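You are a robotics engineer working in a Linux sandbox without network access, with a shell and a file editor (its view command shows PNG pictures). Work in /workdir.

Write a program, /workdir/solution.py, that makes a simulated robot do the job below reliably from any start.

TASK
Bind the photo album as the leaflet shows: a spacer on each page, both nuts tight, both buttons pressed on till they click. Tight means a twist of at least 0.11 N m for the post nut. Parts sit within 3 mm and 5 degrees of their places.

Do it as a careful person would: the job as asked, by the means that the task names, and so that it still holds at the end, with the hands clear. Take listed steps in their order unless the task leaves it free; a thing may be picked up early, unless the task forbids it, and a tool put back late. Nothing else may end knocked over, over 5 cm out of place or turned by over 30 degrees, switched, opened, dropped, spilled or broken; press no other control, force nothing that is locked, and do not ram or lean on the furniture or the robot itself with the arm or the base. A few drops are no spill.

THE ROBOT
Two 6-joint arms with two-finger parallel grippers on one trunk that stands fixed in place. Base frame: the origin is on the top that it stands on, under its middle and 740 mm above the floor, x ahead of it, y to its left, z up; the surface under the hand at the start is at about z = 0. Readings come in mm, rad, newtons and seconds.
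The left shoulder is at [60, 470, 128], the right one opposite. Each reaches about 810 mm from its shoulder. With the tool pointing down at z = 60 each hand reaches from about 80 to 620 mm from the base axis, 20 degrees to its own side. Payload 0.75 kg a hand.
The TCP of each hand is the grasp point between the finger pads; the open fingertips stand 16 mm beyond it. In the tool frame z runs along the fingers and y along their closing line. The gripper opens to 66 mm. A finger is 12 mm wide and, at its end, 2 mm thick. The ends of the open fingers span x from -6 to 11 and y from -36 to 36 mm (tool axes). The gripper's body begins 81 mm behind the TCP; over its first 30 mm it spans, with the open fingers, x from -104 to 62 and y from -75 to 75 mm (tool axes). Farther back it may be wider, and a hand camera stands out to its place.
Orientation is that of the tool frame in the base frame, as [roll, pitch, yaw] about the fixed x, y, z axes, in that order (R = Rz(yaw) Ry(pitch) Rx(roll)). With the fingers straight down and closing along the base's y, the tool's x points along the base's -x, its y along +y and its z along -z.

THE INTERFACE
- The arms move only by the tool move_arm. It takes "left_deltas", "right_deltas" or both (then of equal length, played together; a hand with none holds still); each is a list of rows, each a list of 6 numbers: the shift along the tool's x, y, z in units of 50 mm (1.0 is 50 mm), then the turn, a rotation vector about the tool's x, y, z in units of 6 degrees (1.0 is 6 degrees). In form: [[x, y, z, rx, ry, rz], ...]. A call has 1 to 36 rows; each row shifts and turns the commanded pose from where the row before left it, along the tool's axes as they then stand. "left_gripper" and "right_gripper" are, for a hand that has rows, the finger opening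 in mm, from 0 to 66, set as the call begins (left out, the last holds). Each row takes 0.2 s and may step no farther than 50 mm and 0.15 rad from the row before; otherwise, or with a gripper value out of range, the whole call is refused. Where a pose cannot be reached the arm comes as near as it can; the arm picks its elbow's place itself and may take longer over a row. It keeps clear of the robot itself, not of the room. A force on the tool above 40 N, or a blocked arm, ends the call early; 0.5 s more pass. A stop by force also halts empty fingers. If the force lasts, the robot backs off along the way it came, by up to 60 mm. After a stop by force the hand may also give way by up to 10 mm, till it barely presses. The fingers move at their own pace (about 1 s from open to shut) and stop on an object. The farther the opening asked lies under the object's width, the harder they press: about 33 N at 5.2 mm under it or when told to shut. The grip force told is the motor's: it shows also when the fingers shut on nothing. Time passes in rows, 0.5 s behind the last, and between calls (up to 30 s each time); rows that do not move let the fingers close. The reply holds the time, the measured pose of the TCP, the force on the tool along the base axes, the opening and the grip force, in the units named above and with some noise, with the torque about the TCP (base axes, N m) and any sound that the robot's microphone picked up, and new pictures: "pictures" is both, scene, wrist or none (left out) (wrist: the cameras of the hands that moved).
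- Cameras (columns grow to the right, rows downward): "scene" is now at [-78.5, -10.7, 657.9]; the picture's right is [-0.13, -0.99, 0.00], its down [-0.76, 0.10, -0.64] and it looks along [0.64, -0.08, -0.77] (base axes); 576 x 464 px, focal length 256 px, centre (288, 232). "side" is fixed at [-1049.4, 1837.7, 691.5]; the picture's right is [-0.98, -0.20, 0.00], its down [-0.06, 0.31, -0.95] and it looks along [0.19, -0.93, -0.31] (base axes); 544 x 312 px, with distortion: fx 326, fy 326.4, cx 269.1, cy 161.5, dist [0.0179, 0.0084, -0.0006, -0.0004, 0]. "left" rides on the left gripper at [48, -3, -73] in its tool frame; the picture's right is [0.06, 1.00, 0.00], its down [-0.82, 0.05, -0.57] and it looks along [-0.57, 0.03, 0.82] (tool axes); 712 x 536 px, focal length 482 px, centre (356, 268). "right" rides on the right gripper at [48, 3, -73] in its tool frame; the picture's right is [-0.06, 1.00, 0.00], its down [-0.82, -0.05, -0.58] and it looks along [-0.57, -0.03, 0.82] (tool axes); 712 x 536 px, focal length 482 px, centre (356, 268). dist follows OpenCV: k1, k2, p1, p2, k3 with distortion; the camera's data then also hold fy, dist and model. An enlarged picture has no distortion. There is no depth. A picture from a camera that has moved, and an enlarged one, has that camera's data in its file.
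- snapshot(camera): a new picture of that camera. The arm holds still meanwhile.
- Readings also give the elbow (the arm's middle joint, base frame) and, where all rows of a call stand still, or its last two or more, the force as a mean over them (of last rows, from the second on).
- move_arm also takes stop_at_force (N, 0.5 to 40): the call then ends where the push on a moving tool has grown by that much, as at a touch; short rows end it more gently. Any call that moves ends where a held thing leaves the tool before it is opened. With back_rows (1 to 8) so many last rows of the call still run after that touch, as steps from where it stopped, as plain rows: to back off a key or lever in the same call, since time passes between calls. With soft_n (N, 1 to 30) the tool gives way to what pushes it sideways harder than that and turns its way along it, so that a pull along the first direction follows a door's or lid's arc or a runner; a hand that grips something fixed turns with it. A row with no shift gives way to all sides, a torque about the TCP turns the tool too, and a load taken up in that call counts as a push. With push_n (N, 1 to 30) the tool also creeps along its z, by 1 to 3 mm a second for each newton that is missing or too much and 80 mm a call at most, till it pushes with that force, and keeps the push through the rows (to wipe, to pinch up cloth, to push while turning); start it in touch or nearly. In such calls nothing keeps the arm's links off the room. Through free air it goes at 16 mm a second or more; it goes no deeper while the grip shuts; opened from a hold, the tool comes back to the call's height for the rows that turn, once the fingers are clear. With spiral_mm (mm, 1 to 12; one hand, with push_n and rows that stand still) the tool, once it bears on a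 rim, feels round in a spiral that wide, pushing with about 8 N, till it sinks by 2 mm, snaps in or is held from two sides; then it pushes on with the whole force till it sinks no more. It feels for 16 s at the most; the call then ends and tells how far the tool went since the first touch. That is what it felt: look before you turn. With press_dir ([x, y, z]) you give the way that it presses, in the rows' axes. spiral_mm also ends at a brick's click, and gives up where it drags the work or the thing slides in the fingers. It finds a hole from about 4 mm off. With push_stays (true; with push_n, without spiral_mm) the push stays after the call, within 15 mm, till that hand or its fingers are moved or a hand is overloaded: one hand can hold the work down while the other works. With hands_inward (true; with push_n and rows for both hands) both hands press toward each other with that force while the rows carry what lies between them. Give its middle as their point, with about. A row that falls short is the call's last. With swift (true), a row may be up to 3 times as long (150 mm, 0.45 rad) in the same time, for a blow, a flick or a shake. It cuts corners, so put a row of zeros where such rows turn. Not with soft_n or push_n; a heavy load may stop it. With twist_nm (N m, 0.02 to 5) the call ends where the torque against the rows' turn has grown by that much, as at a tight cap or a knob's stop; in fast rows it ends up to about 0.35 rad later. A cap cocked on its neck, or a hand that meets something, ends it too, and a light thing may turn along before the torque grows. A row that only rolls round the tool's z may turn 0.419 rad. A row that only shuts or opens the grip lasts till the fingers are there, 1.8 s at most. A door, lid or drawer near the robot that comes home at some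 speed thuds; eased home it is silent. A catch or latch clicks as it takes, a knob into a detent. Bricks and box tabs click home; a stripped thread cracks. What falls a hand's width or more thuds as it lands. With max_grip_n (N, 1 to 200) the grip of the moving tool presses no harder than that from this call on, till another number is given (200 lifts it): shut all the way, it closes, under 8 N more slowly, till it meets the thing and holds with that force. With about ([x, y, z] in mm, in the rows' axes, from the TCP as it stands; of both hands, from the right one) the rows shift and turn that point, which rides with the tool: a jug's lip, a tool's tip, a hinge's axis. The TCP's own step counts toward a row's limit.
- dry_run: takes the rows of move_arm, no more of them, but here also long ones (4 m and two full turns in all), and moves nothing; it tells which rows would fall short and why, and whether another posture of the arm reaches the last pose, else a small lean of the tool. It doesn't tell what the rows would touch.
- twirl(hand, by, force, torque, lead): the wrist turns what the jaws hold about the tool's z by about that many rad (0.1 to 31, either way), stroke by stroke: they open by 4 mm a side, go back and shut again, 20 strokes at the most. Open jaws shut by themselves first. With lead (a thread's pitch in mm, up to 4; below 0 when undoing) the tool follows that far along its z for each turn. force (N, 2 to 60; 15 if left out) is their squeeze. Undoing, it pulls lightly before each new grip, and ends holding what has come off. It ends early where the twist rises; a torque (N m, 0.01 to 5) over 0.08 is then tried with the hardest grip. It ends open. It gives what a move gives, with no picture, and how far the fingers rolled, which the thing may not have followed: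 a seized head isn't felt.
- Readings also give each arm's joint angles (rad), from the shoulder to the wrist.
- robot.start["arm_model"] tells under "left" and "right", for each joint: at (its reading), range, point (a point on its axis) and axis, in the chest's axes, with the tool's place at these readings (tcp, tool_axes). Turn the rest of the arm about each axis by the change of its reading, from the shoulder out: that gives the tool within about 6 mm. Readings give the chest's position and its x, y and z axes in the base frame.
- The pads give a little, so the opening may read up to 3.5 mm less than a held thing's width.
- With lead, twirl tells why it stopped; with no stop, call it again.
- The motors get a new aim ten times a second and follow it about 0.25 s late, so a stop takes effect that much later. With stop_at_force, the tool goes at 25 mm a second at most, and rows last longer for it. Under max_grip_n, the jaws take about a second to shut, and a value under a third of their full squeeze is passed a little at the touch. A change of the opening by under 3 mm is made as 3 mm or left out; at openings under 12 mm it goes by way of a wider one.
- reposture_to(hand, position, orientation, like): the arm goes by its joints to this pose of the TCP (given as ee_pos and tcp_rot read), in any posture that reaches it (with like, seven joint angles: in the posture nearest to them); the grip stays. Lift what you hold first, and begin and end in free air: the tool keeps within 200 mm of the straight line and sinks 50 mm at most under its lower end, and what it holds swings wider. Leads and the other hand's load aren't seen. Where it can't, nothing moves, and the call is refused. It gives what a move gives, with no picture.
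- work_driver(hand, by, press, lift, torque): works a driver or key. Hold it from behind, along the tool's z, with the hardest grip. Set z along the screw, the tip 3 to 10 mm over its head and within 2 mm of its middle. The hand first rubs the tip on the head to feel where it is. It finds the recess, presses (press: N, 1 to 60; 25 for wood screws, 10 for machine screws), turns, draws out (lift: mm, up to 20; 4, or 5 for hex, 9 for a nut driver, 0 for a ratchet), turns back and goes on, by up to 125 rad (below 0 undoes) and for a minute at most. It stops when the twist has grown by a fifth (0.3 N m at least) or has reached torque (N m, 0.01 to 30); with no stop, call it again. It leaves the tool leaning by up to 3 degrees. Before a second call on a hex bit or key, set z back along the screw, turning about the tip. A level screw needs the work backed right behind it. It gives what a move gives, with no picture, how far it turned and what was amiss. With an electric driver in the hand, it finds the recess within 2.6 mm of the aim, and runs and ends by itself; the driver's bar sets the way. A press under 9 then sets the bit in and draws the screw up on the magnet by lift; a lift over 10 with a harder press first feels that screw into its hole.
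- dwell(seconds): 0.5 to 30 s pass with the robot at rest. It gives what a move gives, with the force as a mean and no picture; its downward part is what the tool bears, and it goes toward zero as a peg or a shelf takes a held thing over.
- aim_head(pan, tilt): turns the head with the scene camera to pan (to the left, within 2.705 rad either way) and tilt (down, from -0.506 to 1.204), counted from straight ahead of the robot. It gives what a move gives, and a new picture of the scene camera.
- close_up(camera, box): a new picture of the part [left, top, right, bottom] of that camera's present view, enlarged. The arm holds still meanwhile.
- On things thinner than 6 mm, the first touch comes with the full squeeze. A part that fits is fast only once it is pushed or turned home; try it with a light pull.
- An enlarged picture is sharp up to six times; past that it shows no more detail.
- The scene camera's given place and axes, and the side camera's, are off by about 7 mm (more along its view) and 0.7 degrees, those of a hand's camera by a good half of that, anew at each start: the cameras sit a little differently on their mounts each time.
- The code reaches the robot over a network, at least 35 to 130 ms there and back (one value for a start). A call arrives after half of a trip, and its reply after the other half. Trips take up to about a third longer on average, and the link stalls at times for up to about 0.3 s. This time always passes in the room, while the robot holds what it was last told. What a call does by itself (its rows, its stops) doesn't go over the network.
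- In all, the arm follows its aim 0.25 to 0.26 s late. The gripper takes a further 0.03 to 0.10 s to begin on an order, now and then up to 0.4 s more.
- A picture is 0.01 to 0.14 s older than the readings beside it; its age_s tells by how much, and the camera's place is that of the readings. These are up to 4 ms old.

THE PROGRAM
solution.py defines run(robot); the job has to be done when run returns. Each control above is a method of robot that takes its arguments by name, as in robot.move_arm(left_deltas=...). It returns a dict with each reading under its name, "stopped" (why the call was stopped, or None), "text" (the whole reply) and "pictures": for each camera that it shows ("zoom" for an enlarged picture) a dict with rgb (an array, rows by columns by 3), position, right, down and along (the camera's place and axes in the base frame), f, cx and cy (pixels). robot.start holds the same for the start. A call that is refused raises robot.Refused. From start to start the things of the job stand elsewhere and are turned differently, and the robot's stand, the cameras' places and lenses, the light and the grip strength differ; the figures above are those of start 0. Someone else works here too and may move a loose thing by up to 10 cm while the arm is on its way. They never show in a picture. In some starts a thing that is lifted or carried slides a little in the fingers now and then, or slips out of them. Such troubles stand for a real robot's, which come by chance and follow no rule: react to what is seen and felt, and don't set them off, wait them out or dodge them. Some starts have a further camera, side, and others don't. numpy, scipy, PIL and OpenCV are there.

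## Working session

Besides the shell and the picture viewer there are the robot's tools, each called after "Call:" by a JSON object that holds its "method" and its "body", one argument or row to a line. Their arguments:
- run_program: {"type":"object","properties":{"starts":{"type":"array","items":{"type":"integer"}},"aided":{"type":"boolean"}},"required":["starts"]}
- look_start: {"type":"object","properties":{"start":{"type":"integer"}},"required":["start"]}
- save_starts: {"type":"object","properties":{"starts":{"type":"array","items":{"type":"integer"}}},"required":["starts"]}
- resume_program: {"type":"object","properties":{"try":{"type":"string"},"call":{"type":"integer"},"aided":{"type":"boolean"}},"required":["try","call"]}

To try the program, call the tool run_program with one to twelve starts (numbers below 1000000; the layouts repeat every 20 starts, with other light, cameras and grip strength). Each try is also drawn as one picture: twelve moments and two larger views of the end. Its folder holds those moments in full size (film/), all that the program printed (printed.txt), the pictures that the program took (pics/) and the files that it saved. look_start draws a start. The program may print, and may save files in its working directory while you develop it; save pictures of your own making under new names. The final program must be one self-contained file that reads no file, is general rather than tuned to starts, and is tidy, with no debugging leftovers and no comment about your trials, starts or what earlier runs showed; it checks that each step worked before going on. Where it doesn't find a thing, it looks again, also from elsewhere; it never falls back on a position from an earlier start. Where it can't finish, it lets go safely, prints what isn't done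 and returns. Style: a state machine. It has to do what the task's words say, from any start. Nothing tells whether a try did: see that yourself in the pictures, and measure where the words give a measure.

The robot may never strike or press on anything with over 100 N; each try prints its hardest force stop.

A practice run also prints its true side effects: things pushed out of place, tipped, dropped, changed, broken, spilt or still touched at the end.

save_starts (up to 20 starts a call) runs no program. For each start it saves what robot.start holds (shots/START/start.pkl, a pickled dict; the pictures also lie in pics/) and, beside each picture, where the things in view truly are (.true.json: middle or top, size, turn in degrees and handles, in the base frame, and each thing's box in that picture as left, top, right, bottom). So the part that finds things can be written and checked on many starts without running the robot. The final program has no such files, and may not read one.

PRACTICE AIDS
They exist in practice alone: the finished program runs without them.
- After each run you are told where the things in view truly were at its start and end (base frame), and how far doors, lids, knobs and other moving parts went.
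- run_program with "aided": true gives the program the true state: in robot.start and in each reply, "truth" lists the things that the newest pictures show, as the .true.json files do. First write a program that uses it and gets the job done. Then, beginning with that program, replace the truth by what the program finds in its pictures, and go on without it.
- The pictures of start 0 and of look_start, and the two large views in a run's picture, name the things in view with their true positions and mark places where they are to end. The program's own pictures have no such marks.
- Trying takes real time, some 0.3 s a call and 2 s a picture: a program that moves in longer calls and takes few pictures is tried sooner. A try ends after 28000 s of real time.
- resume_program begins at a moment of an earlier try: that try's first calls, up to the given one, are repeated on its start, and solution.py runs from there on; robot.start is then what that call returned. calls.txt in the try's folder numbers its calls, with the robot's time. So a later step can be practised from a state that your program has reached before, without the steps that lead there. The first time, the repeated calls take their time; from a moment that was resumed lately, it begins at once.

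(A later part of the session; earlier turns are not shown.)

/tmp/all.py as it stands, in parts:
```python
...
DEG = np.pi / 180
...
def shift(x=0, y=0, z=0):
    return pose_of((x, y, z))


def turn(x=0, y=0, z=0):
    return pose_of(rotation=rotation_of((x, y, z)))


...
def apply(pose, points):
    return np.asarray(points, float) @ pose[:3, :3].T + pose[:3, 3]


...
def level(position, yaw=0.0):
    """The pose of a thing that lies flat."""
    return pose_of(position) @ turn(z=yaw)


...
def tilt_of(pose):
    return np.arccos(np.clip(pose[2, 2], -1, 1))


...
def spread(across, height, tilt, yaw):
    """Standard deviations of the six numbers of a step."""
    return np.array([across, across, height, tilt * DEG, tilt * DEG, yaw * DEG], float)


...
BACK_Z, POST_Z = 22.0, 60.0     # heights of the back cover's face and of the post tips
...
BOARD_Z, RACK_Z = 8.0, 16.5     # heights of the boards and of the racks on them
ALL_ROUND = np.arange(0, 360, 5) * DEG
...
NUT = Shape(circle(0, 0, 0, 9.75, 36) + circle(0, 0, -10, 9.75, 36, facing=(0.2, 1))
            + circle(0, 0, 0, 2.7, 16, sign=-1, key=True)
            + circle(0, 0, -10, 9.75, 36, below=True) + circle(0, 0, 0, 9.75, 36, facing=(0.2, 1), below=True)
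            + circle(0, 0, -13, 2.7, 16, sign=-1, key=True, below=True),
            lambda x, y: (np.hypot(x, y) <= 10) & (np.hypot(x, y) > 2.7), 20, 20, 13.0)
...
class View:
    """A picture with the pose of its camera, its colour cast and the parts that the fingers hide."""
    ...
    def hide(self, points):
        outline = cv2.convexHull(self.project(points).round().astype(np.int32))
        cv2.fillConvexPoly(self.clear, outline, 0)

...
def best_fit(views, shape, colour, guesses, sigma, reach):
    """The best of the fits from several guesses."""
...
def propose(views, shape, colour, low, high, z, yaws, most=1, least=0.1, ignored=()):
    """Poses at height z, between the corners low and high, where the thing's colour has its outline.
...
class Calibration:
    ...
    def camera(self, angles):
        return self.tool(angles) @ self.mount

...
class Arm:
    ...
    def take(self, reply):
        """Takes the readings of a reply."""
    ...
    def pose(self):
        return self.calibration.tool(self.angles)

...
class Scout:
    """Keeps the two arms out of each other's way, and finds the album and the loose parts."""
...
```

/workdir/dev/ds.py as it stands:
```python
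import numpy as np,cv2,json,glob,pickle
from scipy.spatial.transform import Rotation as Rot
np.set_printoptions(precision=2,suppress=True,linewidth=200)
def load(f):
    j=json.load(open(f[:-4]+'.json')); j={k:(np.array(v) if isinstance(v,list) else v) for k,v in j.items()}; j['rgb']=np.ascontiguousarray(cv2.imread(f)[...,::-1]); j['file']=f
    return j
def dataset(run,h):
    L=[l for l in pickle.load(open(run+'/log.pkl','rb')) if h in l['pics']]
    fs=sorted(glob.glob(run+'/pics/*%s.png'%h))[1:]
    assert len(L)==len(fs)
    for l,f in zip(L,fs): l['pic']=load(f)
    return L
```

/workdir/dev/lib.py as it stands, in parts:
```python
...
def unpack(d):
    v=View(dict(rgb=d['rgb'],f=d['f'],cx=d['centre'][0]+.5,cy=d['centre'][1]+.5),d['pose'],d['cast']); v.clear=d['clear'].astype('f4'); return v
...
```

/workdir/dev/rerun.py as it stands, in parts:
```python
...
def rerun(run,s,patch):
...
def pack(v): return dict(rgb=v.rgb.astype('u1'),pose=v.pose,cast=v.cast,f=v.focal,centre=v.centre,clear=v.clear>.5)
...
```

```bash
cd /workdir; cat src/30_vision.py; cat dev/drill.py dev/wrap.py
```

```text
# ---------------------------------------------------------------- seeing

def tone(rgb):
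    """Colours as two logarithmic ratios and a lightly weighted brightness."""
    log = np.log(np.asarray(rgb, np.float32) + 12)
    return np.stack([log[..., 0] - log[..., 1], log[..., 2] - log[..., 1], 0.35 * log.mean(-1)], -1)


def colour_name(seen):
    """The sheets' colour that a tone is nearest to; the bright ones are told apart by hue alone."""
    hues = {name: tone(COLOURS[name])[:2] for name in PAGE_COLOURS + ('teal',)}
    if norm(seen[:2] - tone(COLOURS['kraft'])[:2]) < 0.27:
        return 'kraft'
    return max(hues, key=lambda name: seen[:2] @ hues[name] / norm(hues[name]))


def camera_pose(picture):
    axes = np.c_[picture['right'], picture['down'], picture['along']]
    return pose_of(picture['position'], nearest_rotation(axes))


class View:
    """A picture with the pose of its camera, its colour cast and the parts that the fingers hide."""

    def __init__(self, picture, pose, cast=np.zeros(3)):
        self.rgb = np.asarray(picture['rgb'], np.float32)
        self.pose, self.cast, self.focal = pose, cast, float(picture['f'])
        self.centre = np.array([picture['cx'], picture['cy']], float) - 0.5
        self.clear = np.ones(self.rgb.shape[:2], np.float32)

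    def project(self, points):
        local = apply(inv(self.pose), points)
        return self.centre + self.focal * local[..., :2] / np.maximum(local[..., 2:], 1.0)

    @staticmethod
    def read(image, pixels):
        grid = np.clip(pixels, -9, 9999).reshape(len(pixels), -1, 2).astype(np.float32)
        values = cv2.remap(image, grid, None, cv2.INTER_LINEAR)
        return values.reshape(pixels.shape[:-1] + image.shape[2:])

    def shows(self, pixels):
        return self.read(self.clear, pixels) > 0.99

    def hide(self, points):
        outline = cv2.convexHull(self.project(points).round().astype(np.int32))
        cv2.fillConvexPoly(self.clear, outline, 0)

    def expected(self, colour):
        return tone(COLOURS[colour]) + self.cast

    def tone_at(self, points):
        """The middling tone at those of the points that show, or None."""
        pixels = self.project(points)
        pixels = pixels[self.shows(pixels)]
        return tone(np.median(self.read(self.rgb, pixels), 0)) if len(pixels) > 5 else None


@dataclass
class Sighting:
    pose: np.ndarray
    support: float = 0.0        # share of the edges in view that were found where they belong
    count: int = 0              # how many these are
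    keys: float = 0.0           # that share among the key edges
    colour: str = None          # the sheets' colour that is nearest to its face's
    information: np.ndarray = None

    @property
    def merit(self):
        return self.support * self.count

    def sure(self, support=0.65, count=25):
        return self.support >= support and self.count >= count


def from_below(view, shape, pose):
    """Whether the view shows the thing's underside."""
    return shape.below.any() and apply(inv(pose), view.pose[:3, 3])[2] < -shape.height / 2


def trace_edges(view, shape, pose, ink, radius):
    """Looks across each edge of the shape, radius pixels either way.

    Gives the rows in view, for each the pixel of its edge and the normal there, and which were found.
    """
    points = apply(pose, shape.points)
    outward, span = shape.outward @ pose[:3, :3].T, shape.span @ pose[:3, :3].T
    to_eye = view.pose[:3, 3] - points
    facing = (outward * to_eye).sum(1) / norm(to_eye, axis=1)
    pixels = view.project(points)
    along = view.project(points + span) - pixels
    rows = np.flatnonzero((facing >= shape.facing[:, 0]) & (facing <= shape.facing[:, 1])
                          & (shape.below == from_below(view, shape, pose))
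                          & view.shows(pixels + along) & view.shows(pixels - along))
    if len(rows) == 0:
        return rows, pixels[rows], pixels[rows], rows > 0
    pixels, along = pixels[rows], along[rows]
    normal = along[:, ::-1] * (-1, 1) / norm(along, axis=1)[:, None]
    normal *= np.sign(((view.project(points[rows] + 0.1 * outward[rows]) - pixels) * normal).sum(1))[:, None]
    offsets = np.arange(-radius - 3, radius + 3.01, 0.5)
    lines = pixels[:, None] + offsets[:, None] * normal[:, None]
    strips = lines[:, :, None] + np.linspace(-1, 1, 7)[:, None] * along[:, None, None]
    profile = np.median(view.read(view.rgb, strips), 2)
    inks = np.where(shape.white[rows, None], view.expected('white'), ink)
    if shape.glossy:
        signal = 300 * profile / (profile.sum(2, keepdims=True) + 10)
        foreign = 0.6 * norm((tone(profile) - inks[:, None])[..., :2], axis=2)
    else:
        signal, foreign = profile ** 2 / 255, norm(tone(profile) - inks[:, None], axis=2)
    slope = norm(gaussian_filter1d(signal, 1.6, axis=1, order=1), axis=2)
    inner, outer = np.roll(foreign, 4, 1), np.roll(foreign, -4, 1)
    visible = view.shows(lines)
    score = slope * np.exp(-(inner / 0.35) ** 2 - 0.5 * (offsets / radius) ** 2) * (outer > inner + 0.02)
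    score *= (slope >= np.roll(slope, 1, 1)) & (slope > np.roll(slope, -1, 1))
    score *= np.roll(visible, 5, 1) & np.roll(visible, -5, 1) & (abs(offsets) <= radius)
    each, best = np.arange(len(rows)), score.argmax(1).clip(1, len(offsets) - 2)
    before, peak, after = (slope[each, best + k] for k in (-1, 0, 1))
    offset = offsets[best] - 0.15 + 0.25 * (before - after) / np.minimum(before - 2 * peak + after, -1e-6)
    found = (score[each, best] > 0.8) & (inner[each, best] < shape.shading)
    return rows, pixels + offset[:, None] * normal, normal, found


def edge_errors(view, pose, points, pixels, normals):
    """Distances in pixels of the projected points from their edges, and their slopes by a step of the pose."""
    to_camera = inv(view.pose) @ pose
    local = apply(to_camera, points)
    depth = np.maximum(local[:, 2:], 1.0)
    errors = ((view.centre + view.focal * local[:, :2] / depth - pixels) * normals).sum(1)
    pull = np.c_[normals, -(normals * local[:, :2] / depth).sum(1)] * view.focal / depth @ to_camera[:3, :3]
    return errors, np.c_[pull, np.cross(points, pull)]


def fit_shape(views, shape, colour, guess, sigma, reach=3.0):
    """Fits the shape's edges to the views, from a guess that is good to about reach mm."""
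    pose = guess
    widest = np.clip(reach * views[0].focal / norm(guess[:3, 3] - views[0].pose[:3, 3]), 3, 60)
    for radius in [widest] + [widest * 0.6 ** k for k in range(7) if widest * 0.6 ** k > 3] + [3, 2.5]:
        faces = [apply(pose, shape.face - 0.8 * shape.height * UP * from_below(view, shape, pose)) for view in views]
        inks = [(view, view.tone_at(face)) for view, face in zip(views, faces)]
        inks = [(view, ink) for view, ink in inks if ink is not None]
        traces = [(view, *trace_edges(view, shape, pose, view.expected(colour) if shape.glossy else ink, radius))
                  for view, ink in inks]
        if sum(trace[4].sum() for trace in traces) < 10:
            return Sighting(guess)
        keys = np.concatenate([shape.key[trace[1]] for trace in traces])
        found = np.concatenate([trace[4] for trace in traces])
        for scale in np.maximum(radius / np.array([2, 3, 5, 8, 8]), 0.4):
            parts = [edge_errors(view, pose, shape.points[rows], pixels, normals)
                     for view, rows, pixels, normals, _ in traces]
            errors, slopes = (np.concatenate(part) for part in zip(*parts))
            weights = found * (1 + keys) / (scale ** 2 + errors ** 2)
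            information = slopes.T @ (slopes * weights[:, None])
            pull = slopes.T @ (weights * errors) + step_between(guess, pose) / sigma ** 2
            pose = pose @ step_pose(-np.linalg.solve(information + np.diag(sigma ** -2), pull))
    good = found & (abs(errors) < (1.2 if len(views) == 1 else 1.8))
    return Sighting(pose, good.mean(), good.sum(), good[keys].mean() if keys.any() else 1.0,
                    colour_name(np.mean([ink - view.cast for view, ink in inks], 0)), information)


def best_fit(views, shape, colour, guesses, sigma, reach):
    """The best of the fits from several guesses."""
    best = Sighting(np.eye(4))
    for guess in guesses:
        best = max(best, fit_shape(views, shape, colour, guess, sigma, reach), key=lambda fit: fit.merit)
        if best.sure(0.9):
            break
    return best


def tones_on(views, grid):
    """For each view, which points of a grid it shows, and their tones without its colour cast."""
    for view in views:
        pixels = view.project(grid)
        blur = max(0.3, 0.5 * norm(grid[0, 1] - grid[0, 0]) * view.focal / norm(view.pose[:3, 3] - grid.mean((0, 1))))
        shows = view.shows(pixels)
        if shows.any():
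            yield shows, tone(view.read(cv2.GaussianBlur(view.rgb, (0, 0), blur), pixels)[shows]) - view.cast


def colour_scores(views, colour, grid, sought, stencils):
    """For each stencil, how well it matches the patches of the colour at each point of the grid."""
    likeness, seen = np.zeros(sought.shape, np.float32), np.zeros_like(sought)
    for shows, tones in tones_on(views, grid):
        foreign = norm(tones - tone(COLOURS[colour]), axis=1) / (0.2 if colour in ('kraft', 'white') else 0.4)
        likeness[shows] = np.maximum(likeness[shows], np.exp(-foreign ** 2))
        seen |= shows
    likeness[~seen] = 0.2
    return np.array([cv2.filter2D(likeness * sought, -1, stencil) for stencil in stencils])


def disc_scores(views, shape, colour, grid, sought, u, v):
    """How much richer in the colour than all round it a disc is at each point; gloss may hide the colour itself."""
    radius, hue = shape.width / 2, tone(COLOURS[colour])[:2]
    inner, outer = abs(np.hypot(u, v) / radius - 0.72) < 0.28, abs(np.hypot(u, v) - radius - 4.5) < 2.5
    sectors = [abs(wrapped(np.arctan2(v, u) - way)) < 26 * DEG for way in ALL_ROUND[::9]]
    stencils = [(inner & each) / np.sum(inner & each) - (outer & each) / np.sum(outer & each) for each in sectors]
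    two_best = np.zeros((2, *sought.shape), np.float32)
    for shows, tones in tones_on(views, grid):
        richness = np.zeros(sought.shape, np.float32)
        richness[shows] = np.clip((tones[:, :2] @ hue - abs(tones[:, :2] @ (hue[1], -hue[0]))) / (hue @ hue), 0, 1)
        weakest = np.sort([cv2.filter2D(richness, -1, stencil) for stencil in stencils], 0)[:3].mean(0)
        whole = cv2.erode(shows.astype(np.uint8), np.uint8(np.hypot(u, v) < radius))
        two_best = np.sort([*two_best, cv2.dilate(weakest * whole, np.ones((3, 3)))], 0)[1:]
    return two_best.sum(0, keepdims=True) * sought


def propose(views, shape, colour, low, high, z, yaws, most=1, least=0.1, ignored=()):
    """Poses at height z, between the corners low and high, where the thing's colour has its outline.

    least is the lowest score that counts; ignored lists outlines with their poses, in which nothing is sought.
    """
    cell = 1.0 if shape is NUT else 1.5
    reach = int((np.hypot(shape.length, shape.width) / 2 + 6) / cell)
    xs, ys = (np.arange(low[i] - reach * cell, high[i] + reach * cell, cell) for i in (0, 1))
    grid = np.stack(np.meshgrid(xs, ys, [z], indexing='ij'), -1)[:, :, 0]
    sought = np.all([np.ones(grid.shape[:2])] + [other.beyond(pose, grid) >= 5 for other, pose in ignored], 0)
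    u, v = cell * np.mgrid[-reach:reach + 1, -reach:reach + 1]
    if shape.glossy:
        scores = disc_scores(views, shape, colour, grid, sought, u, v)
    else:
        scores = colour_scores(views, colour, grid, sought, [shape.stencil(yaw, u, v) for yaw in yaws])
    scores = scores[:, reach:-reach, reach:-reach]
    best, which = scores.max(0), scores.argmax(0)
    grid, proposals = grid[reach:-reach, reach:-reach], []
    while len(proposals) < most and best.max() > least:
        at = np.unravel_index(best.argmax(), best.shape)
        proposals.append(level(grid[at], yaws[which[at]]))
        best[shape.beyond(proposals[-1], grid) < 8] = 0
    return proposals


def dark_holes(view, pose):
    """Where the four holes of a button seem to lie in the plane of the pose, in order round their middle."""
    cell = 0.1
    grid = np.stack(np.meshgrid(*[np.arange(-8, 8, cell)] * 2, [0], indexing='ij'), -1)[:, :, 0]
    face = np.log(view.read(view.rgb, view.project(apply(pose, grid))).sum(-1) + 30)
    dark = cv2.GaussianBlur(face, (0, 0), 1.6 / cell) - cv2.GaussianBlur(face, (0, 0), 0.7 / cell)
    dark[norm(grid, axis=2) > 7.5] = 0
    holes = []
    for _ in range(4):
        distance = norm(grid - grid[np.unravel_index(dark.argmax(), dark.shape)], axis=2)
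        weights = np.maximum(dark - 0.4 * dark.max(), 1e-9) * (distance < 2)
        holes.append(np.average(grid.reshape(-1, 3), 0, weights.ravel()))
        dark[distance < 3] = 0
    ways = holes - np.mean(holes, 0)
    return apply(pose, holes)[np.argsort(np.arctan2(ways[:, 1], ways[:, 0]))]


def button_pose(views, pose):
    """A button's pose from its holes, which tell its lean better than its outline; None if they do not show."""
    sights = []
    for view in views:
        eye, holes = view.pose[:3, 3], dark_holes(view, pose)
        square = np.allclose(norm(holes - holes.mean(0), axis=1), BUTTON_HOLES, atol=1.2)
        if square and view.shows(view.project(holes)).all():
            first = sights[0][1] if sights else holes
            holes = min((np.roll(holes, count, 0) for count in range(4)), key=lambda holes: norm(holes - first))
            sights.append((eye, holes))
    if len(sights) < 2:
        return None
    points = []
    for index in range(4):
        rays = [(holes[index] - eye) / norm(holes[index] - eye) for eye, holes in sights]
        across = [np.eye(3) - np.outer(ray, ray) for ray in rays]
        points.append(np.linalg.solve(sum(across), sum(each @ eye for each, (eye, _) in zip(across, sights))))
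    first, second = points[0] - points[2], points[1] - points[3]
    if not np.allclose([norm(first), norm(second), norm(first + second) / np.sqrt(2)], 2 * BUTTON_HOLES, atol=0.5):
        return None
    return pose_of(np.mean(points, 0), nearest_rotation(np.c_[first, second, np.cross(first, second)]))


def fit_round(views, shape, colour, place):
    """Fits a nut or a button near the place, whether it stands, leans, lies on its side or is upside down."""
    levels = (0, BOARD_Z, RACK_Z + 3) if place[2, 3] < 45 else (place[2, 3] - shape.height, BACK_Z)
    low, high = place[:2, 3] - 20, place[:2, 3] + 20
    flat = [guess for z in levels for guess in propose(views, shape, colour, low, high, z + shape.height, [0])]
    tilts = [turn(tilt * np.cos(way), tilt * np.sin(way))
             for tilt, step in ((0.45, 12), (0.9, 9), (1.57, 6)) for way in ALL_ROUND[::step]]
    leaning = [guess @ shift(z=-4) @ tilt @ shift(z=4) for guess in flat[:2] for tilt in tilts]
    fit = best_fit(views, shape, colour, flat + leaning, spread(5, 5, 15, 1), 5)
    from_holes = button_pose(views, fit.pose) if shape is BUTTON and fit.sure(0.5, 50) else None
    D('  outline', fit.support, fit.count, fit.keys, fit.pose[:3, 3], tilt_of(fit.pose) / DEG, from_holes is not None)  #D
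    if from_holes is not None:
        return Sighting(from_holes @ shift(z=0.4), 1.0, fit.count, 1.0)
    overturned = [guess @ shift(z=-shape.height) @ turn(x=np.pi) for guess in flat]
    if shape is BUTTON or fit.keys < 0.6:
        return max(fit, best_fit(views, shape, colour, overturned, spread(5, 5, 5, 1), 5), key=lambda fit: fit.merit)
    return fit


def hues_at(views, points):
    """The hue at each of the points in each of the views; NaN where it does not show."""
    hues = []
    for view in views:
        pixels = view.project(points)
        seen = tone(view.read(cv2.GaussianBlur(view.rgb, (0, 0), 1.0), pixels)) - view.cast
        hues.append(np.where(view.shows(pixels)[..., None], seen[..., :2], np.nan))
    return np.ma.masked_invalid(hues)


def commonest(hues):
    return np.ma.median(hues.reshape(-1, 2), 0).filled(0)


def clutter(hues, bare):
    """For each row of points, how much its hues differ from that of bare ground."""
    strange = np.ma.minimum(((hues - bare) ** 2).sum(-1), 0.4 ** 2)
    return np.sqrt(strange.mean(0).filled(0.2 ** 2).mean(1))


class Drill(Binder):
    """development only: lets round parts fall and recovers them"""
    rng = np.random.default_rng()
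    drops = 0

    def survey(self):
        self.sweep()
        for p in self.todo[:11]:
            self.vacated += [(p.shape, q) for q in self.swept_places(p)[:1]]
        self.todo = [self.todo[14], self.todo[11]]
        return State.LOCATE

    def locate(self):
        state = super().locate()
        T = [t for t in self.robot.last.get('truth') or [] if self.part.name.split()[-1] in t['name']]
        if self.part.place is not None:
            t = min(T, key=lambda t: norm(t['centre'] - self.part.place[:3, 3]), default={})
            D('TRUE', self.part.name, state.name, 'mine %.0f' % (tilt_of(self.part.place) / DEG), t.get('tilt'), t.get('centre'))
        if state is State.FINISH and len(self.todo) > 1:
            self.todo.pop(0); self.drops = self.setbacks = 0
            return State.LOCATE
        return state

    def thread(self):
        arm, part = self.arm, self.part
        D('UPRIGHT', part.name, 'setbacks', self.setbacks)
        self.setbacks = 0
        if self.drops == DROPS:
            goal = arm.upright((150, arm.side * 250, 12))
            arm.move(arm.raised(goal)); arm.move(shift(z=24) @ goal); arm.descend(goal, PAD, 0.5); self.let_go(30)
            part.seat = inv(self.album) @ level((150, arm.side * 250, 12)); self.mounted.append(self.todo.pop(0)); self.drops = 0
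            return State.LOCATE if self.todo else State.FINISH
        self.drops += 1
        lean = self.rng.uniform(85, 115) * DEG
        spot = np.array([190, arm.side * 20, 30 + 104 * np.sin(lean) - 81 * np.cos(lean) - 30])
        arm.move(arm.upright(np.r_[spot[:2], 130]))
        goals = [arm.upright(spot + (0, 0, dz)) @ turn(y=-lean * k) for k in (1, .9, .8) for dz in (0, 25)]
        goal = next(g for g in goals if arm.reaches(g))
        arm.glide(goal, pace=20)
        D('DROP', part.name, tilt_of(arm.pose) / DEG, arm.pose[:3, 3])
        arm.grip(50)
        arm.glide(arm.upright(np.r_[spot[:2], 130]))
        return State.RECOVER


DROPS = 3


def run(robot):
    Drill(robot).run()

# ---- development wrapper
import pickle as _pk, traceback as _tb, time as _time
np.set_printoptions(precision=2,suppress=True,linewidth=220)
_LOG=open('dbg.txt','w'); _CALLS=[]
def D(*a): print('[%d]'%len(_CALLS),*[round(x,2) if isinstance(x,(float,np.floating)) else x for x in a],file=_LOG,flush=True)
def fmt(s): return np.r_[s[:3],np.degrees(s[3:])]
class _Spy:
    def __init__(s,r): s._r=r; s.start=r.start; s.Refused=r.Refused; s.last=r.start
    def __getattr__(s,n):
        f=getattr(s._r,n)
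        def g(**k):
            r=f(**k); s.last=r
            _CALLS.append((n,k,{a:b for a,b in r.items() if a!='pictures'}))
            odd={a:b for a,b in r.items() if not a.startswith(('left','right','chest','head')) and a not in('clock','text','pictures','truth') and b is not None}
            if odd: D('  reply',n,odd)
            return r
        return g
_run=run
def run(robot):
    try: _run(_Spy(robot))
    except Exception: D(_tb.format_exc()); print(_tb.format_exc()[-700:])
    finally: _pk.dump(_CALLS,open('calls.pkl','wb'))
```

```bash
cd /workdir; ls runs | tail -20; grep -n "\[2[3-6][0-9]\]" runs/030_start15/dbg.txt | cut -c1-220 | head -60; ls runs/030_start15/pics | tail -30; cat dev/rerun.py; cat dev/lib.py
```

```text
027_start46
027_start48
027_start51
027_start53
027_start54
027_start56
027_start57
027_start59
030_start0
030_start1
030_start10
030_start12
030_start15
030_start18
030_start19
030_start2
030_start4
030_start41
030_start7
030_start9
245:[230]     sink [-0.03 -0.4   6.83] [-0.8 -0.7  2. ]
246:[231]     sink [0.85 1.8  1.74] [-1.1  2.9  1.9]
247:[232]     sink [ 0.32 -0.72 -0.16] [ 0.3 -0.5  2.2]
248:[232] down [ 0.32 -0.72 -0.16] [ 0.3 -0.5  2.2]
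249:[233] shut 19.1 17.4 [ 0.11 -0.28 -1.54]
250:[233]     rise from [218.77  38.69  20.59] 40.59 [ 0.  -2.2  6.1] [ -9.69   1.44 -19.92  -0.1   -2.75  -0.16]
251:[234]     rise [220.14  35.91  48.38] [-0.7  0.4 -4.1]
252:[235] == THREAD the left nut clock 435.2
253:[235] UPRIGHT the left nut setbacks 2
254:[237] DROP the left nut 94.33 [191.94  19.39 118.75]
255:[238]   reply move_arm {'heard': 'thud'}
256:[239] == RECOVER the left nut clock 444.8
257:[239]     rise from [189.65  20.3  123.55] 148.55 [-1.2  6.7 -1.5] [ 0.54  0.5  -7.97 -0.02 -0.77 -0.06]
258:[240]     rise [190.15  20.05 147.62] [ 1.3 -0.1 -2.7]
259:[240] == LOCATE the left nut clock 446.6
260:[243]   outline 0.0 0 0.0 [0. 0. 0.] 0.0 False
261:[243] examine the left nut [188.86  23.02  21.  ] -> 0.0 0 0.0 None [0. 0. 0.] 0.0 0.0
262:[249]   outline 0.57 112 0.81 [167.78  99.68  14.1 ] 14.35 False
263:[249] examine the left nut [165.86 100.02  15.  ] -> 0.57 112 0.81 kraft [167.78  99.68  14.1 ] 14.35 0.07
264:[252]   outline 0.42 85 0.42 [307.47 143.6   15.81] 95.43 False
265:[252] examine the left nut [304.86 143.02  15.  ] -> 0.42 85 0.42 orange [307.47 143.6   15.81] 95.43 178.75
266:[255]   outline 0.46 86 0.6 [165.93 101.97  22.28] 27.02 False
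267:[255] examine the left nut [151.86 101.02  64.  ] -> 0.46 86 0.6 kraft [165.93 101.97  22.28] 27.02 3.37
268:[258]   outline 0.88 160 0.96 [119.69 197.78  14.24] 2.37 False
269:[258] examine the left nut [118. 198.  15.] -> 0.88 160 0.96 kraft [119.69 197.78  14.24] 2.37 0.72
270:[258] TRUE the left nut PICK mine 0 0 [117.0, 207.0, 7.0]
271:[258] == PICK the left nut clock 500.2
272:[259]   reply dry_run {'every row is in reach': ''}
273:[259] grasp [0.05 0.05 0.04 0.04 0.03 0.02 0.02 0.01 0.01 0.   0.01 0.01 0.02 0.02 0.03 0.04 0.04 0.05 0.05 0.42 0.41 0.4  0.4  0.39 0.4  0.4  0.41 0.42 0.6  0.59 0.59 0.58 0.58 0.58 0.59 0.59 0.6  0.81 0.8  0.8  0.7
275:[261] last look 0.93 56 [-0.04 -0.29 -0.6  -1.51 -0.21  0.  ]
276:[262]     sink [ 0.5  -0.43 17.42] [ 1.1 -0.3  2.1]
277:[263]     sink [ 0.87 -0.79  9.96] [ 0.  -1.1  2.5]
278:[264]     sink [0.67 0.59 6.  ] [ 0.9 -0.8  2.6]
279:[265]     sink [-1.09 -0.49  3.08] [-0.6  0.   3. ]
280:[266]     sink [ 0.5   0.74 -0.45] [ 0.2 -1.2  1.6]
281:[266] down [ 0.5   0.74 -0.45] [ 0.2 -1.2  1.6]
282:[267] shut 18.8 16.0 [ 0.3   0.79 -0.94]
283:[267]     rise from [120.52 195.99  20.78] 40.78 [ 0.8 -2.5  5. ] [-9.01  0.93 -9.99 -0.1  -2.03 -0.11]
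284:[268]     rise [120.86 193.89  44.86] [ 0.  -0.5 -4.3]
285:[269] == THREAD the left nut clock 516.7
286:[269] UPRIGHT the left nut setbacks 0
292_left.json
292_left.png
293_left.json
293_left.png
294_left.json
294_left.png
296_left.json
296_left.png
297_left.json
297_left.png
300_left.json
300_left.png
315_left.json
315_left.png
316_left.json
316_left.png
317_left.json
317_left.png
320_left.json
320_left.png
330_left.json
330_left.png
341_left.json
341_left.png
342_left.json
342_left.png
343_left.json
343_left.png
346_left.json
346_left.png
# replays a run offline; collects the arguments of chosen functions.  usage: rerun.py RUN START -> /tmp/rr/RUN_START.pkl
import sys,os,glob,pickle,types,copy,numpy as np
sys.path.insert(0,'/workdir/dev'); from ds import load
def rerun(run,s,patch):
    d='/workdir/runs/%s_start%d'%(run,s); C=pickle.load(open(d+'/calls.pkl','rb'))
    src=open(d+'/solution.py').read().split('# ---- development wrapper')[0]
    m=types.ModuleType('m'); sys.modules['m']=m; m.D=lambda *a:None; m.fmt=lambda s:s; exec(compile(src,'sol','exec'),m.__dict__)
    fs={h:sorted(glob.glob(d+'/pics/*_%s.png'%h),key=lambda f:int(f.split('/')[-1].split('_')[0]))[1:] for h in('left','right','scene')}
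    class End(BaseException): pass
    class Robot:
        class Refused(Exception): pass
        start=pickle.load(open('/workdir/shots/%d/start.pkl'%s,'rb')); i=0; last=None
        def __getattr__(z,n):
            def g(**k):
                if z.i>=len(C) or C[z.i][0]!=n or set(C[z.i][1])!=set(k): print('end',s,z.i,len(C)); raise End
                r=dict(C[z.i][2]); z.i+=1; z.last=r
                h='scene' if n=='aim_head' else k['camera'] if n=='snapshot' else [x[:-7] for x in k if x.endswith('_deltas')][0] if 'pictures' in k else None
                if h: r['pictures']={h:load(fs[h].pop(0))}
                return r
            return g
    rb=Robot(); patch(m,rb)
    try: m.run(rb)
    except End: pass
def pack(v): return dict(rgb=v.rgb.astype('u1'),pose=v.pose,cast=v.cast,f=v.focal,centre=v.centre,clear=v.clear>.5)
if __name__=='__main__':
    run=sys.argv[1]; os.makedirs('/tmp/rr',exist_ok=True)
    for s in map(int,sys.argv[2:]):
        out=[]
        def patch(m,rb):
            bf=m.best_fit
            def best_fit(views,shape,colour,guesses,sigma,reach):
                r=bf(views,shape,colour,guesses,sigma,reach); who=sys._getframe(1).f_code.co_name
                if shape.round or who=='sight_album':
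                    me=sys._getframe(1).f_locals['self']
                    out.append(dict(who=who,call=rb.i,shape=[k for k in('NUT','BUTTON','COVER','PAGE','BACK') if getattr(m,k) is shape][0],colour=colour,views=[pack(v) for v in views],pose=r.pose,support=r.support,count=r.count,truth=rb.last.get('truth'),hand=me.arm.hand,tool=me.arm.pose,guess=guesses[0] if guesses else None))
                return r
            m.best_fit=best_fit
            sw=m.Scout.sweep
            def sweep(self,offset=0.): sw(self,offset); out.append(dict(who='sweep',views=[pack(v) for v in self.views],album=self.album,cal=[a.calibration.numbers for a in self.arms]))
            m.Scout.sweep=sweep
        rerun(run,s,patch); pickle.dump(out,open('/tmp/rr/%s_%d.pkl'%(run,s),'wb'))
import glob,os,sys
_d=os.path.dirname(os.path.abspath(__file__))
for _f in sorted(glob.glob(_d+'/../src/[1-8]*.py')): exec(compile(open(_f).read(),_f,'exec'))
from ds import load,dataset,pickle,json
def draw(view,shape,pose,im=None,col=(0,255,0),k=1):
    if im is None:
        im=view.rgb[...,::-1].astype('u1').copy(); im[view.clear<.5]=im[view.clear<.5]//2+np.array([60,0,0],'u1')
        if k!=1: im=cv2.resize(im,None,fx=k,fy=k,interpolation=cv2.INTER_CUBIC)
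    for u in (view.project(apply(pose,shape.points))+.5)*k-.5:
        if abs(u).max()<9000: cv2.circle(im,(int(u[0]*16),int(u[1]*16)),16,col,-1,cv2.LINE_AA,4)
    return im
def tile(ims,cols,w=None,out='v/a.png'):
    if w: ims=[cv2.resize(i,(w,int(w*ims[0].shape[0]/ims[0].shape[1])),interpolation=cv2.INTER_AREA) for i in ims]
    ims=list(ims)
    while len(ims)%cols: ims.append(0*ims[0])
    cv2.imwrite(out,np.vstack([np.hstack(ims[i:i+cols]) for i in range(0,len(ims),cols)]))
def fmt(s): return np.r_[s[:3],np.degrees(s[3:])]
def unpack(d):
    v=View(dict(rgb=d['rgb'],f=d['f'],cx=d['centre'][0]+.5,cy=d['centre'][1]+.5),d['pose'],d['cast']); v.clear=d['clear'].astype('f4'); return v
def rr(who,shape=None,pat='*'):
    for f in sorted(glob.glob('/tmp/rr/%s.pkl'%pat)):
        for d in pickle.load(open(f,'rb')):
            if d['who']==who and shape in(None,d.get('shape')):
                d['views']=[unpack(v) for v in d['views']]; d['run']=f[8:-4]; yield d
def crop(view,p,k=3,half=75,shape=None,pose=None,colour=None):
    c=view.project(np.array([p]))[0]; x0,y0=int(c[0]-half),int(c[1]-half)
    im=cv2.warpAffine(view.rgb[...,::-1].astype('u1'),np.array([[k,0,-k*x0+(k-1)/2],[0,k,-k*y0+(k-1)/2]],float),(2*half*k,2*half*k),flags=cv2.INTER_CUBIC)
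    if shape is not None:
        ink=view.expected(colour) if shape.glossy else view.tone_at(apply(pose,shape.face))
        rows,px,n,found=trace_edges(view,shape,pose,ink,4)
        for r,u,ok in zip(rows,px,found):
            m=view.project(apply(pose,shape.points[r:r+1]))[0]
            for w,col in ((m,(0,255,0)),)+(((u,(255,80,0)),) if ok else ()):
                w=(w-(x0,y0)+.5)*k-.5; cv2.circle(im,(int(w[0]*16),int(w[1]*16)),22,col,-1,cv2.LINE_AA,4)
    return im
```

```bash
cd /workdir; ls shots | tr '\n' ' '; cat > dev/rerun2.py <<'E'
# collects the fit_round calls of a run >= 030 -> /tmp/rq/RUN_START.pkl
import sys,os,pickle
sys.path.insert(0,'/workdir/dev'); from rerun import rerun,pack
run=sys.argv[1]; os.makedirs('/tmp/rq',exist_ok=True)
for s in map(int,sys.argv[2:]):
    out=[]
    def patch(m,rb):
        fr=m.fit_round
        def fit_round(views,shape,colour,place):
            r=fr(views,shape,colour,place)
            out.append(dict(who='fit_round',call=rb.i,shape='NUT' if shape is m.NUT else 'BUTTON',colour=colour,views=[pack(v) for v in views],place=place,pose=r.pose,support=r.support,count=r.count,keys=r.keys,truth=rb.last.get('truth')))
            return r
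        m.fit_round=fit_round
    rerun(run,s,patch); pickle.dump(out,open('/tmp/rq/%s_%d.pkl'%(run,s),'wb'))
E
export OMP_NUM_THREADS=1; (python3 dev/rerun2.py 030 15 2 4 0 1 7 > /tmp/a.txt 2>&1 &  python3 dev/rerun2.py 030 9 10 12 18 19 41 > /tmp/b.txt 2>&1; wait); cat /tmp/a.txt /tmp/b.txt; ls -la /tmp/rq
```

```text
0 1 10 11 12 13 14 15 16 17 18 19 2 20 21 22 23 24 25 26 27 28 29 3 30 31 32 33 34 35 36 37 38 39 4 40 41 42 43 44 45 46 47 48 49 5 50 51 52 53 54 55 56 57 58 59 6 7 8 9 the yellow button, thread: a place is out of the reach of the right hand
the yellow button, thread: a place is out of the reach of the right hand
Traceback (most recent call last):
  File "/workdir/dev/rerun2.py", line 14, in <module>
    rerun(run,s,patch); pickle.dump(out,open('/tmp/rq/%s_%d.pkl'%(run,s),'wb'))
    ~~~~~^^^^^^^^^^^^^
  File "/workdir/dev/rerun.py", line 22, in rerun
    try: m.run(rb)
         ~~~~~^^^^
  File "sol", line 1669, in run
  File "sol", line 1234, in run
  File "sol", line 1657, in thread
StopIteration
Traceback (most recent call last):
  File "/workdir/dev/rerun2.py", line 14, in <module>
    rerun(run,s,patch); pickle.dump(out,open('/tmp/rq/%s_%d.pkl'%(run,s),'wb'))
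    ~~~~~^^^^^^^^^^^^^
  File "/workdir/dev/rerun.py", line 22, in rerun
    try: m.run(rb)
         ~~~~~^^^^
  File "sol", line 1669, in run
  File "sol", line 1234, in run
  File "sol", line 1657, in thread
StopIteration
total 8
drwxr-xr-x 2 agent agent 4096 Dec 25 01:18 .
drwxrwxrwt 7 root  root  4096 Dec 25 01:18 ..
```

```bash
cd /workdir; cat > dev/rerun2.py <<'E'
# collects the examine_round views of a run >= 030 -> /tmp/rq/RUN_START.pkl (replays only the calibration)
import sys,os,pickle,re,glob,numpy as np
sys.path.insert(0,'/workdir/dev'); from rerun import rerun,pack; from ds import load
run=sys.argv[1]; os.makedirs('/tmp/rq',exist_ok=True)
class Got(BaseException): pass
for s in map(int,sys.argv[2:]):
    box={}
    def patch(m,rb):
        def sweep(self,offset=0): box.update(m=m,me=self); raise Got
        m.Scout.sweep=sweep
    try: rerun(run,s,patch)
    except Got: pass
    m,me=box['m'],box['me']; d='/workdir/runs/%s_start%d'%(run,s); C=pickle.load(open(d+'/calls.pkl','rb'))
    fs={h:sorted(glob.glob(d+'/pics/*_%s.png'%h),key=lambda f:int(f.split('/')[-1].split('_')[0]))[1:] for h in('left','right','scene')}
    pic={}
    for i,(n,k,r) in enumerate(C):
        h='scene' if n=='aim_head' else k['camera'] if n=='snapshot' else [x[:-7] for x in k if x.endswith('_deltas')][0] if 'pictures' in k else None
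        if h and fs[h] and not ('out of reach' in r['text'] and i+1<len(C) and False): pic[i]=(h,fs[h].pop(0))
    out=[]; prev=0
    for line in open(d+'/dbg.txt'):
        g=re.match(r'\[(\d+)\] examine the (\w+) (nut|button) \[(.*?)\] -> (\S+) (\S+) (\S+)',line); n=int(re.match(r'\[(\d+)\]',line).group(1)) if line[0]=='[' else prev
        if g and int(g.group(6))>0:
            idx=[i for i in pic if prev<=i<n][-3:]
            views=[]
            for i in idx:
                h,f=pic[i]; arm=me.arms[h=='right']; arm.take(C[i][2])
                v=m.View(load(f),arm.calibration.camera(arm.angles),arm.cast)
                for side in (1,-1): v.hide(m.apply(arm.pose,(m.FINGER+(0,arm.width/2,0))*(1,side,1)))
                views.append(pack(v))
            out.append(dict(who='fit_round',call=n,shape=g.group(3).upper(),colour='brass' if g.group(3)=='nut' else g.group(2),views=views,place=m.level(np.array(g.group(4).split(),float)),support=float(g.group(5)),count=int(g.group(6)),keys=float(g.group(7)),truth=[t for i in idx for t in C[i][2].get('truth') or [] if g.group(3) in t['name']]))
        if 'outline' not in line and 'reply' not in line: prev=n
    pickle.dump(out,open('/tmp/rq/%s_%d.pkl'%(run,s),'wb')); print(s,len(out))
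E
export OMP_NUM_THREADS=1; (python3 dev/rerun2.py 030 15 2 4 0 1 7 > /tmp/a.txt 2>&1 &  python3 dev/rerun2.py 030 9 10 12 18 19 41 > /tmp/b.txt 2>&1; wait); cat /tmp/a.txt /tmp/b.txt; ls -la /tmp/rq
```

```text
15 14
2 17
4 16
0 9
1 5
7 8
9 8
10 3
12 6
18 6
19 1
41 8
total 404224
drwxr-xr-x 2 agent agent     4096 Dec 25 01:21 .
drwxrwxrwt 7 root  root      4096 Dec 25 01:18 ..
-rw-r--r-- 1 agent agent 33599880 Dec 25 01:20 030_0.pkl
-rw-r--r-- 1 agent agent 21381734 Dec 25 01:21 030_1.pkl
-rw-r--r-- 1 agent agent 12218270 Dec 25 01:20 030_10.pkl
-rw-r--r-- 1 agent agent 22909094 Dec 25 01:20 030_12.pkl
-rw-r--r-- 1 agent agent 59562681 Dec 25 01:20 030_15.pkl
-rw-r--r-- 1 agent agent 24436275 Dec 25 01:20 030_18.pkl
-rw-r--r-- 1 agent agent  4582001 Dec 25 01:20 030_19.pkl
-rw-r--r-- 1 agent agent 73307804 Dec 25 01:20 030_2.pkl
-rw-r--r-- 1 agent agent 73307615 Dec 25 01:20 030_4.pkl
-rw-r--r-- 1 agent agent 29018176 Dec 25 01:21 030_41.pkl
-rw-r--r-- 1 agent agent 27491019 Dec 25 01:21 030_7.pkl
-rw-r--r-- 1 agent agent 32072496 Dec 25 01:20 030_9.pkl
```

```bash
cd /workdir; cat >> dev/lib.py <<'E'
def rq(pat='*'):
    for f in sorted(glob.glob('/tmp/rq/%s.pkl'%pat)):
        for d in pickle.load(open(f,'rb')):
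            d['views']=[unpack(v) for v in d['views']]; d['run']=f[8:-4]; yield d
E
cat > dev/e1.py <<'E'
from lib import *
D=lambda *a:None
import lib; lib.D=D
for d in rq():
    T=[t for t in d['truth'] if d['shape']=='NUT' or d['colour'] in t['name']]
    t=min(T,key=lambda t:norm(np.array(t['centre'][:2])-d['place'][:2,3]),default=None)
    dist=norm(np.array(t['centre'][:2])-d['place'][:2,3]) if t else 999
    print(d['run'],d['call'],d['shape'],len(d['views']),'sup %.2f n %d keys %.2f'%(d['support'],d['count'],d['keys']),'dist %.0f'%dist,(t['name'],t['centre'],t.get('tilt')) if dist<45 else '')
E
cd dev; python3 e1.py | awk '{ if ($6<0.8) print }' | cut -c1-170
```

```text
030_15 249 NUT 3 sup 0.57 n 112 keys 0.81 dist 8 ('post nut', [163.0, 108.0, 7.0], 180)
030_15 252 NUT 3 sup 0.42 n 85 keys 0.42 dist 146 
030_15 255 NUT 3 sup 0.46 n 86 keys 0.60 dist 13 ('post nut', [163.0, 108.0, 7.0], 180)
030_2 255 NUT 2 sup 0.60 n 80 keys 0.34 dist 9 ('post nut', [155.0, 8.0, 10.0], 90)
030_2 262 NUT 3 sup 0.59 n 80 keys 0.56 dist 12 ('post nut', [155.0, 8.0, 10.0], 90)
030_2 265 NUT 3 sup 0.41 n 81 keys 0.52 dist 175 
030_2 267 NUT 2 sup 0.41 n 55 keys 0.50 dist 29 ('post nut', [155.0, 8.0, 10.0], 90)
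030_2 349 NUT 3 sup 0.37 n 74 keys 0.35 dist 39 ('post nut', [155.0, 8.0, 10.0], 90)
030_4 49 BUTTON 3 sup 0.49 n 62 keys 1.00 dist 999 
030_4 55 BUTTON 3 sup 0.40 n 50 keys 1.00 dist 999 
030_4 58 BUTTON 3 sup 0.44 n 55 keys 1.00 dist 999 
030_4 218 NUT 3 sup 0.46 n 93 keys 0.15 dist 917 
030_4 224 NUT 3 sup 0.40 n 74 keys 0.41 dist 918 
030_4 227 NUT 3 sup 0.40 n 66 keys 0.19 dist 951 
030_4 230 NUT 3 sup 0.38 n 76 keys 0.27 dist 913 
030_4 234 NUT 3 sup 0.33 n 65 keys 0.58 dist 335 
```

```bash
cd /workdir; cat > dev/e2.py <<'E'
from lib import *
import lib,sys; lib.D=lambda *a:None
k=int(sys.argv[1])
for i,d in enumerate(rq()):
    if i%2!=k: continue
    T=[t for t in d['truth'] if d['shape']=='NUT' or d['colour'] in t['name']]
    t=min(T,key=lambda t:norm(np.array(t['centre'][:2])-d['place'][:2,3]),default=None)
    dist=norm(np.array(t['centre'][:2])-d['place'][:2,3]) if t else 999
    if d['shape']!='NUT': continue
    shape=NUT; views=d['views']; place=d['place']; colour='brass'
    levels = (0, BOARD_Z, RACK_Z + 3) if place[2, 3] < 45 else (place[2, 3] - shape.height, BACK_Z)
    low, high = place[:2, 3] - 20, place[:2, 3] + 20
    flat = [guess for z in levels for guess in propose(views, shape, colour, low, high, z + shape.height, [0])]
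    tilts = [turn(tilt * np.cos(way), tilt * np.sin(way)) for tilt, step in ((0.45, 12), (0.9, 9), (1.57, 6)) for way in ALL_ROUND[::step]]
    leaning = [guess @ shift(z=-4) @ tilt @ shift(z=4) for guess in flat[:2] for tilt in tilts]
    fit = best_fit(views, shape, colour, flat + leaning, spread(5, 5, 15, 1), 5)
    over=best_fit(views, shape, colour, [guess @ shift(z=-shape.height) @ turn(x=np.pi) for guess in flat], spread(5, 5, 5, 1), 5)
    f=lambda f:'%.2f %3d %.2f t%3.0f z%.1f'%(f.support,f.count,f.keys,tilt_of(f.pose)/DEG,f.pose[2,3])
    print('%-7s %3d'%(d['run'],d['call']),len(views),'true',('%3d'%(t.get('tilt') or 0)) if dist<25 else '  -','|',f(fit),'|',f(over),flush=True)
E
cd dev; export OMP_NUM_THREADS=1; python3 e2.py 0 > /tmp/a.txt & python3 e2.py 1 > /tmp/b.txt; wait; cat /tmp/a.txt /tmp/b.txt | sort -k5,5n -k1,2
```

```text
030_0   146 3 true   0 | 0.91 173 1.00 t  1 z22.1 | 0.64 116 0.54 t174 z11.9
030_0   173 2 true   0 | 1.00 124 1.00 t  1 z13.8 | 0.79  90 1.00 t166 z1.7
030_0   201 2 true   0 | 1.00 124 1.00 t  1 z13.9 | 0.76  87 1.00 t168 z1.8
030_0   216 2 true   0 | 0.99 123 1.00 t  0 z14.3 | 0.82  93 1.00 t168 z2.3
030_0   244 2 true   0 | 0.99 123 1.00 t  0 z14.5 | 0.73  85 1.00 t167 z2.4
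030_1   157 3 true   0 | 0.93 174 1.00 t  0 z22.0 | 0.74 135 0.33 t179 z11.9
030_12  150 3 true   0 | 0.95 173 0.94 t  0 z20.6 | 0.77 139 0.48 t174 z10.5
030_15  163 3 true   0 | 1.00 182 1.00 t  1 z21.8 | 0.85 154 0.52 t177 z11.7
030_15  209 3 true   0 | 0.90 162 1.00 t  3 z14.6 | 0.68 120 0.83 t167 z2.8
030_15  224 3 true   0 | 0.84 151 1.00 t  6 z14.5 | 0.73 129 0.75 t167 z3.8
030_15  252 3 true   - | 0.42  84 0.42 t 95 z16.0 | 0.34  65 0.23 t168 z9.0
030_15  258 3 true   0 | 0.88 160 0.96 t  2 z14.2 | 0.68 123 0.73 t166 z2.4
030_15  302 3 true   0 | 0.83 155 1.00 t  3 z14.3 | 0.69 121 1.00 t163 z2.2
030_18  157 3 true   0 | 0.94 170 0.94 t  1 z20.5 | 0.82 148 0.48 t175 z10.5
030_18  184 2 true   0 | 0.90 104 1.00 t  1 z12.5 | 0.80  93 0.66 t173 z2.0
030_2   158 3 true   0 | 0.93 170 1.00 t  0 z21.7 | 0.72 129 0.65 t172 z11.2
030_2   203 2 true   0 | 0.93 109 1.00 t  0 z14.0 | 0.72  83 1.00 t168 z1.6
030_2   265 3 true   - | 0.45  89 0.46 t102 z15.0 | 0.31  57 0.38 t176 z7.9
030_2   267 2 true   - | 0.40  47 0.62 t 64 z29.3 | 0.30  32 0.50 t169 z14.1
030_2   272 3 true   0 | 0.96 174 1.00 t  1 z14.2 | 0.79 144 0.56 t174 z4.1
030_2   286 3 true   0 | 0.93 168 1.00 t  1 z14.2 | 0.71 127 1.00 t167 z1.8
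030_2   330 3 true   0 | 0.93 172 1.00 t  1 z14.0 | 0.72 127 1.00 t166 z1.5
030_2   349 3 true   - | 0.34  69 0.29 t 65 z19.1 | 0.20  39 0.35 t167 z14.0
030_2   355 3 true   0 | 0.91 170 1.00 t  1 z14.6 | 0.72 126 1.00 t167 z2.1
030_4   218 3 true   - | 0.46  93 0.15 t 87 z9.2 | 0.24  43 0.19 t167 z1.5
030_4   224 3 true   - | 0.40  74 0.41 t 89 z7.0 | 0.18  32 0.15 t173 z-0.4
030_4   227 3 true   - | 0.40  66 0.19 t 94 z9.7 | 0.24  40 0.23 t162 z2.0
030_4   230 3 true   - | 0.38  76 0.27 t 83 z25.5 | 0.22  42 0.27 t163 z21.2
030_4   234 3 true   - | 0.33  65 0.58 t 91 z10.5 | 0.14  28 0.08 t166 z8.9
030_4   264 3 true   0 | 0.92 172 0.96 t  1 z21.0 | 0.73 133 0.62 t174 z10.7
030_4   292 3 true   0 | 0.92 170 1.00 t  2 z14.0 | 0.69 122 0.98 t165 z1.9
030_4   321 3 true   0 | 0.91 169 1.00 t  2 z14.0 | 0.72 128 0.83 t168 z3.0
030_4   349 3 true   0 | 0.91 169 0.98 t  2 z13.7 | 0.73 131 0.73 t169 z3.0
030_41  149 3 true   0 | 0.99 186 1.00 t  0 z21.6 | 0.81 148 0.50 t179 z11.5
030_41  176 2 true   0 | 0.86 102 1.00 t  0 z13.8 | 0.70  80 1.00 t168 z1.5
030_41  205 3 true   0 | 0.89 163 1.00 t  1 z13.4 | 0.71 126 0.73 t169 z2.7
030_41  233 2 true   0 | 0.85 100 1.00 t  1 z13.7 | 0.65  75 0.97 t170 z1.9
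030_7   153 3 true   0 | 0.94 173 1.00 t  1 z22.2 | 0.79 144 0.56 t175 z12.0
030_7   180 2 true   0 | 0.90 108 1.00 t  0 z13.0 | 0.65  75 1.00 t174 z0.1
030_7   208 2 true   0 | 0.89 109 1.00 t  0 z13.5 | 0.69  80 1.00 t169 z0.8
030_7   235 2 true   0 | 0.89 108 1.00 t  1 z13.7 | 0.70  81 1.00 t169 z1.2
030_9   155 3 true   0 | 0.85 159 1.00 t  2 z21.8 | 0.58 106 1.00 t169 z9.1
030_9   182 2 true   0 | 1.00 116 1.00 t  1 z13.6 | 0.87 102 0.69 t175 z3.6
030_9   210 2 true   0 | 1.00 117 1.00 t  1 z13.8 | 0.85 100 0.72 t174 z3.7
030_9   240 3 true   0 | 0.97 178 1.00 t  1 z14.0 | 0.74 131 1.00 t165 z1.7
030_15  183 3 true  90 | 0.86 172 1.00 t 90 z12.1 | 0.54  98 0.54 t157 z2.1
030_15  277 3 true  90 | 0.81 162 0.83 t 91 z13.0 | 0.49  83 0.54 t151 z1.2
030_2   178 3 true  90 | 0.85 171 1.00 t 90 z10.8 | 0.53 100 0.65 t167 z1.3
030_2   255 2 true  90 | 0.62  83 0.34 t 94 z9.9 | 0.46  56 0.59 t164 z2.3
030_2   262 3 true  90 | 0.63 113 0.73 t 90 z8.7 | 0.51  86 0.60 t159 z1.5
030_12  173 3 true 180 | 0.73 127 0.27 t  0 z9.3 | 0.93 161 1.00 t178 z-0.3
030_15  249 3 true 180 | 0.58 113 0.81 t 14 z14.1 | 0.84 156 1.00 t179 z1.2
030_15  255 3 true 180 | 0.42  80 0.40 t 28 z23.8 | 0.43  77 0.46 t174 z15.0
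030_2   230 3 true 180 | 0.74 137 0.29 t  1 z9.9 | 0.93 172 1.00 t178 z0.3
```

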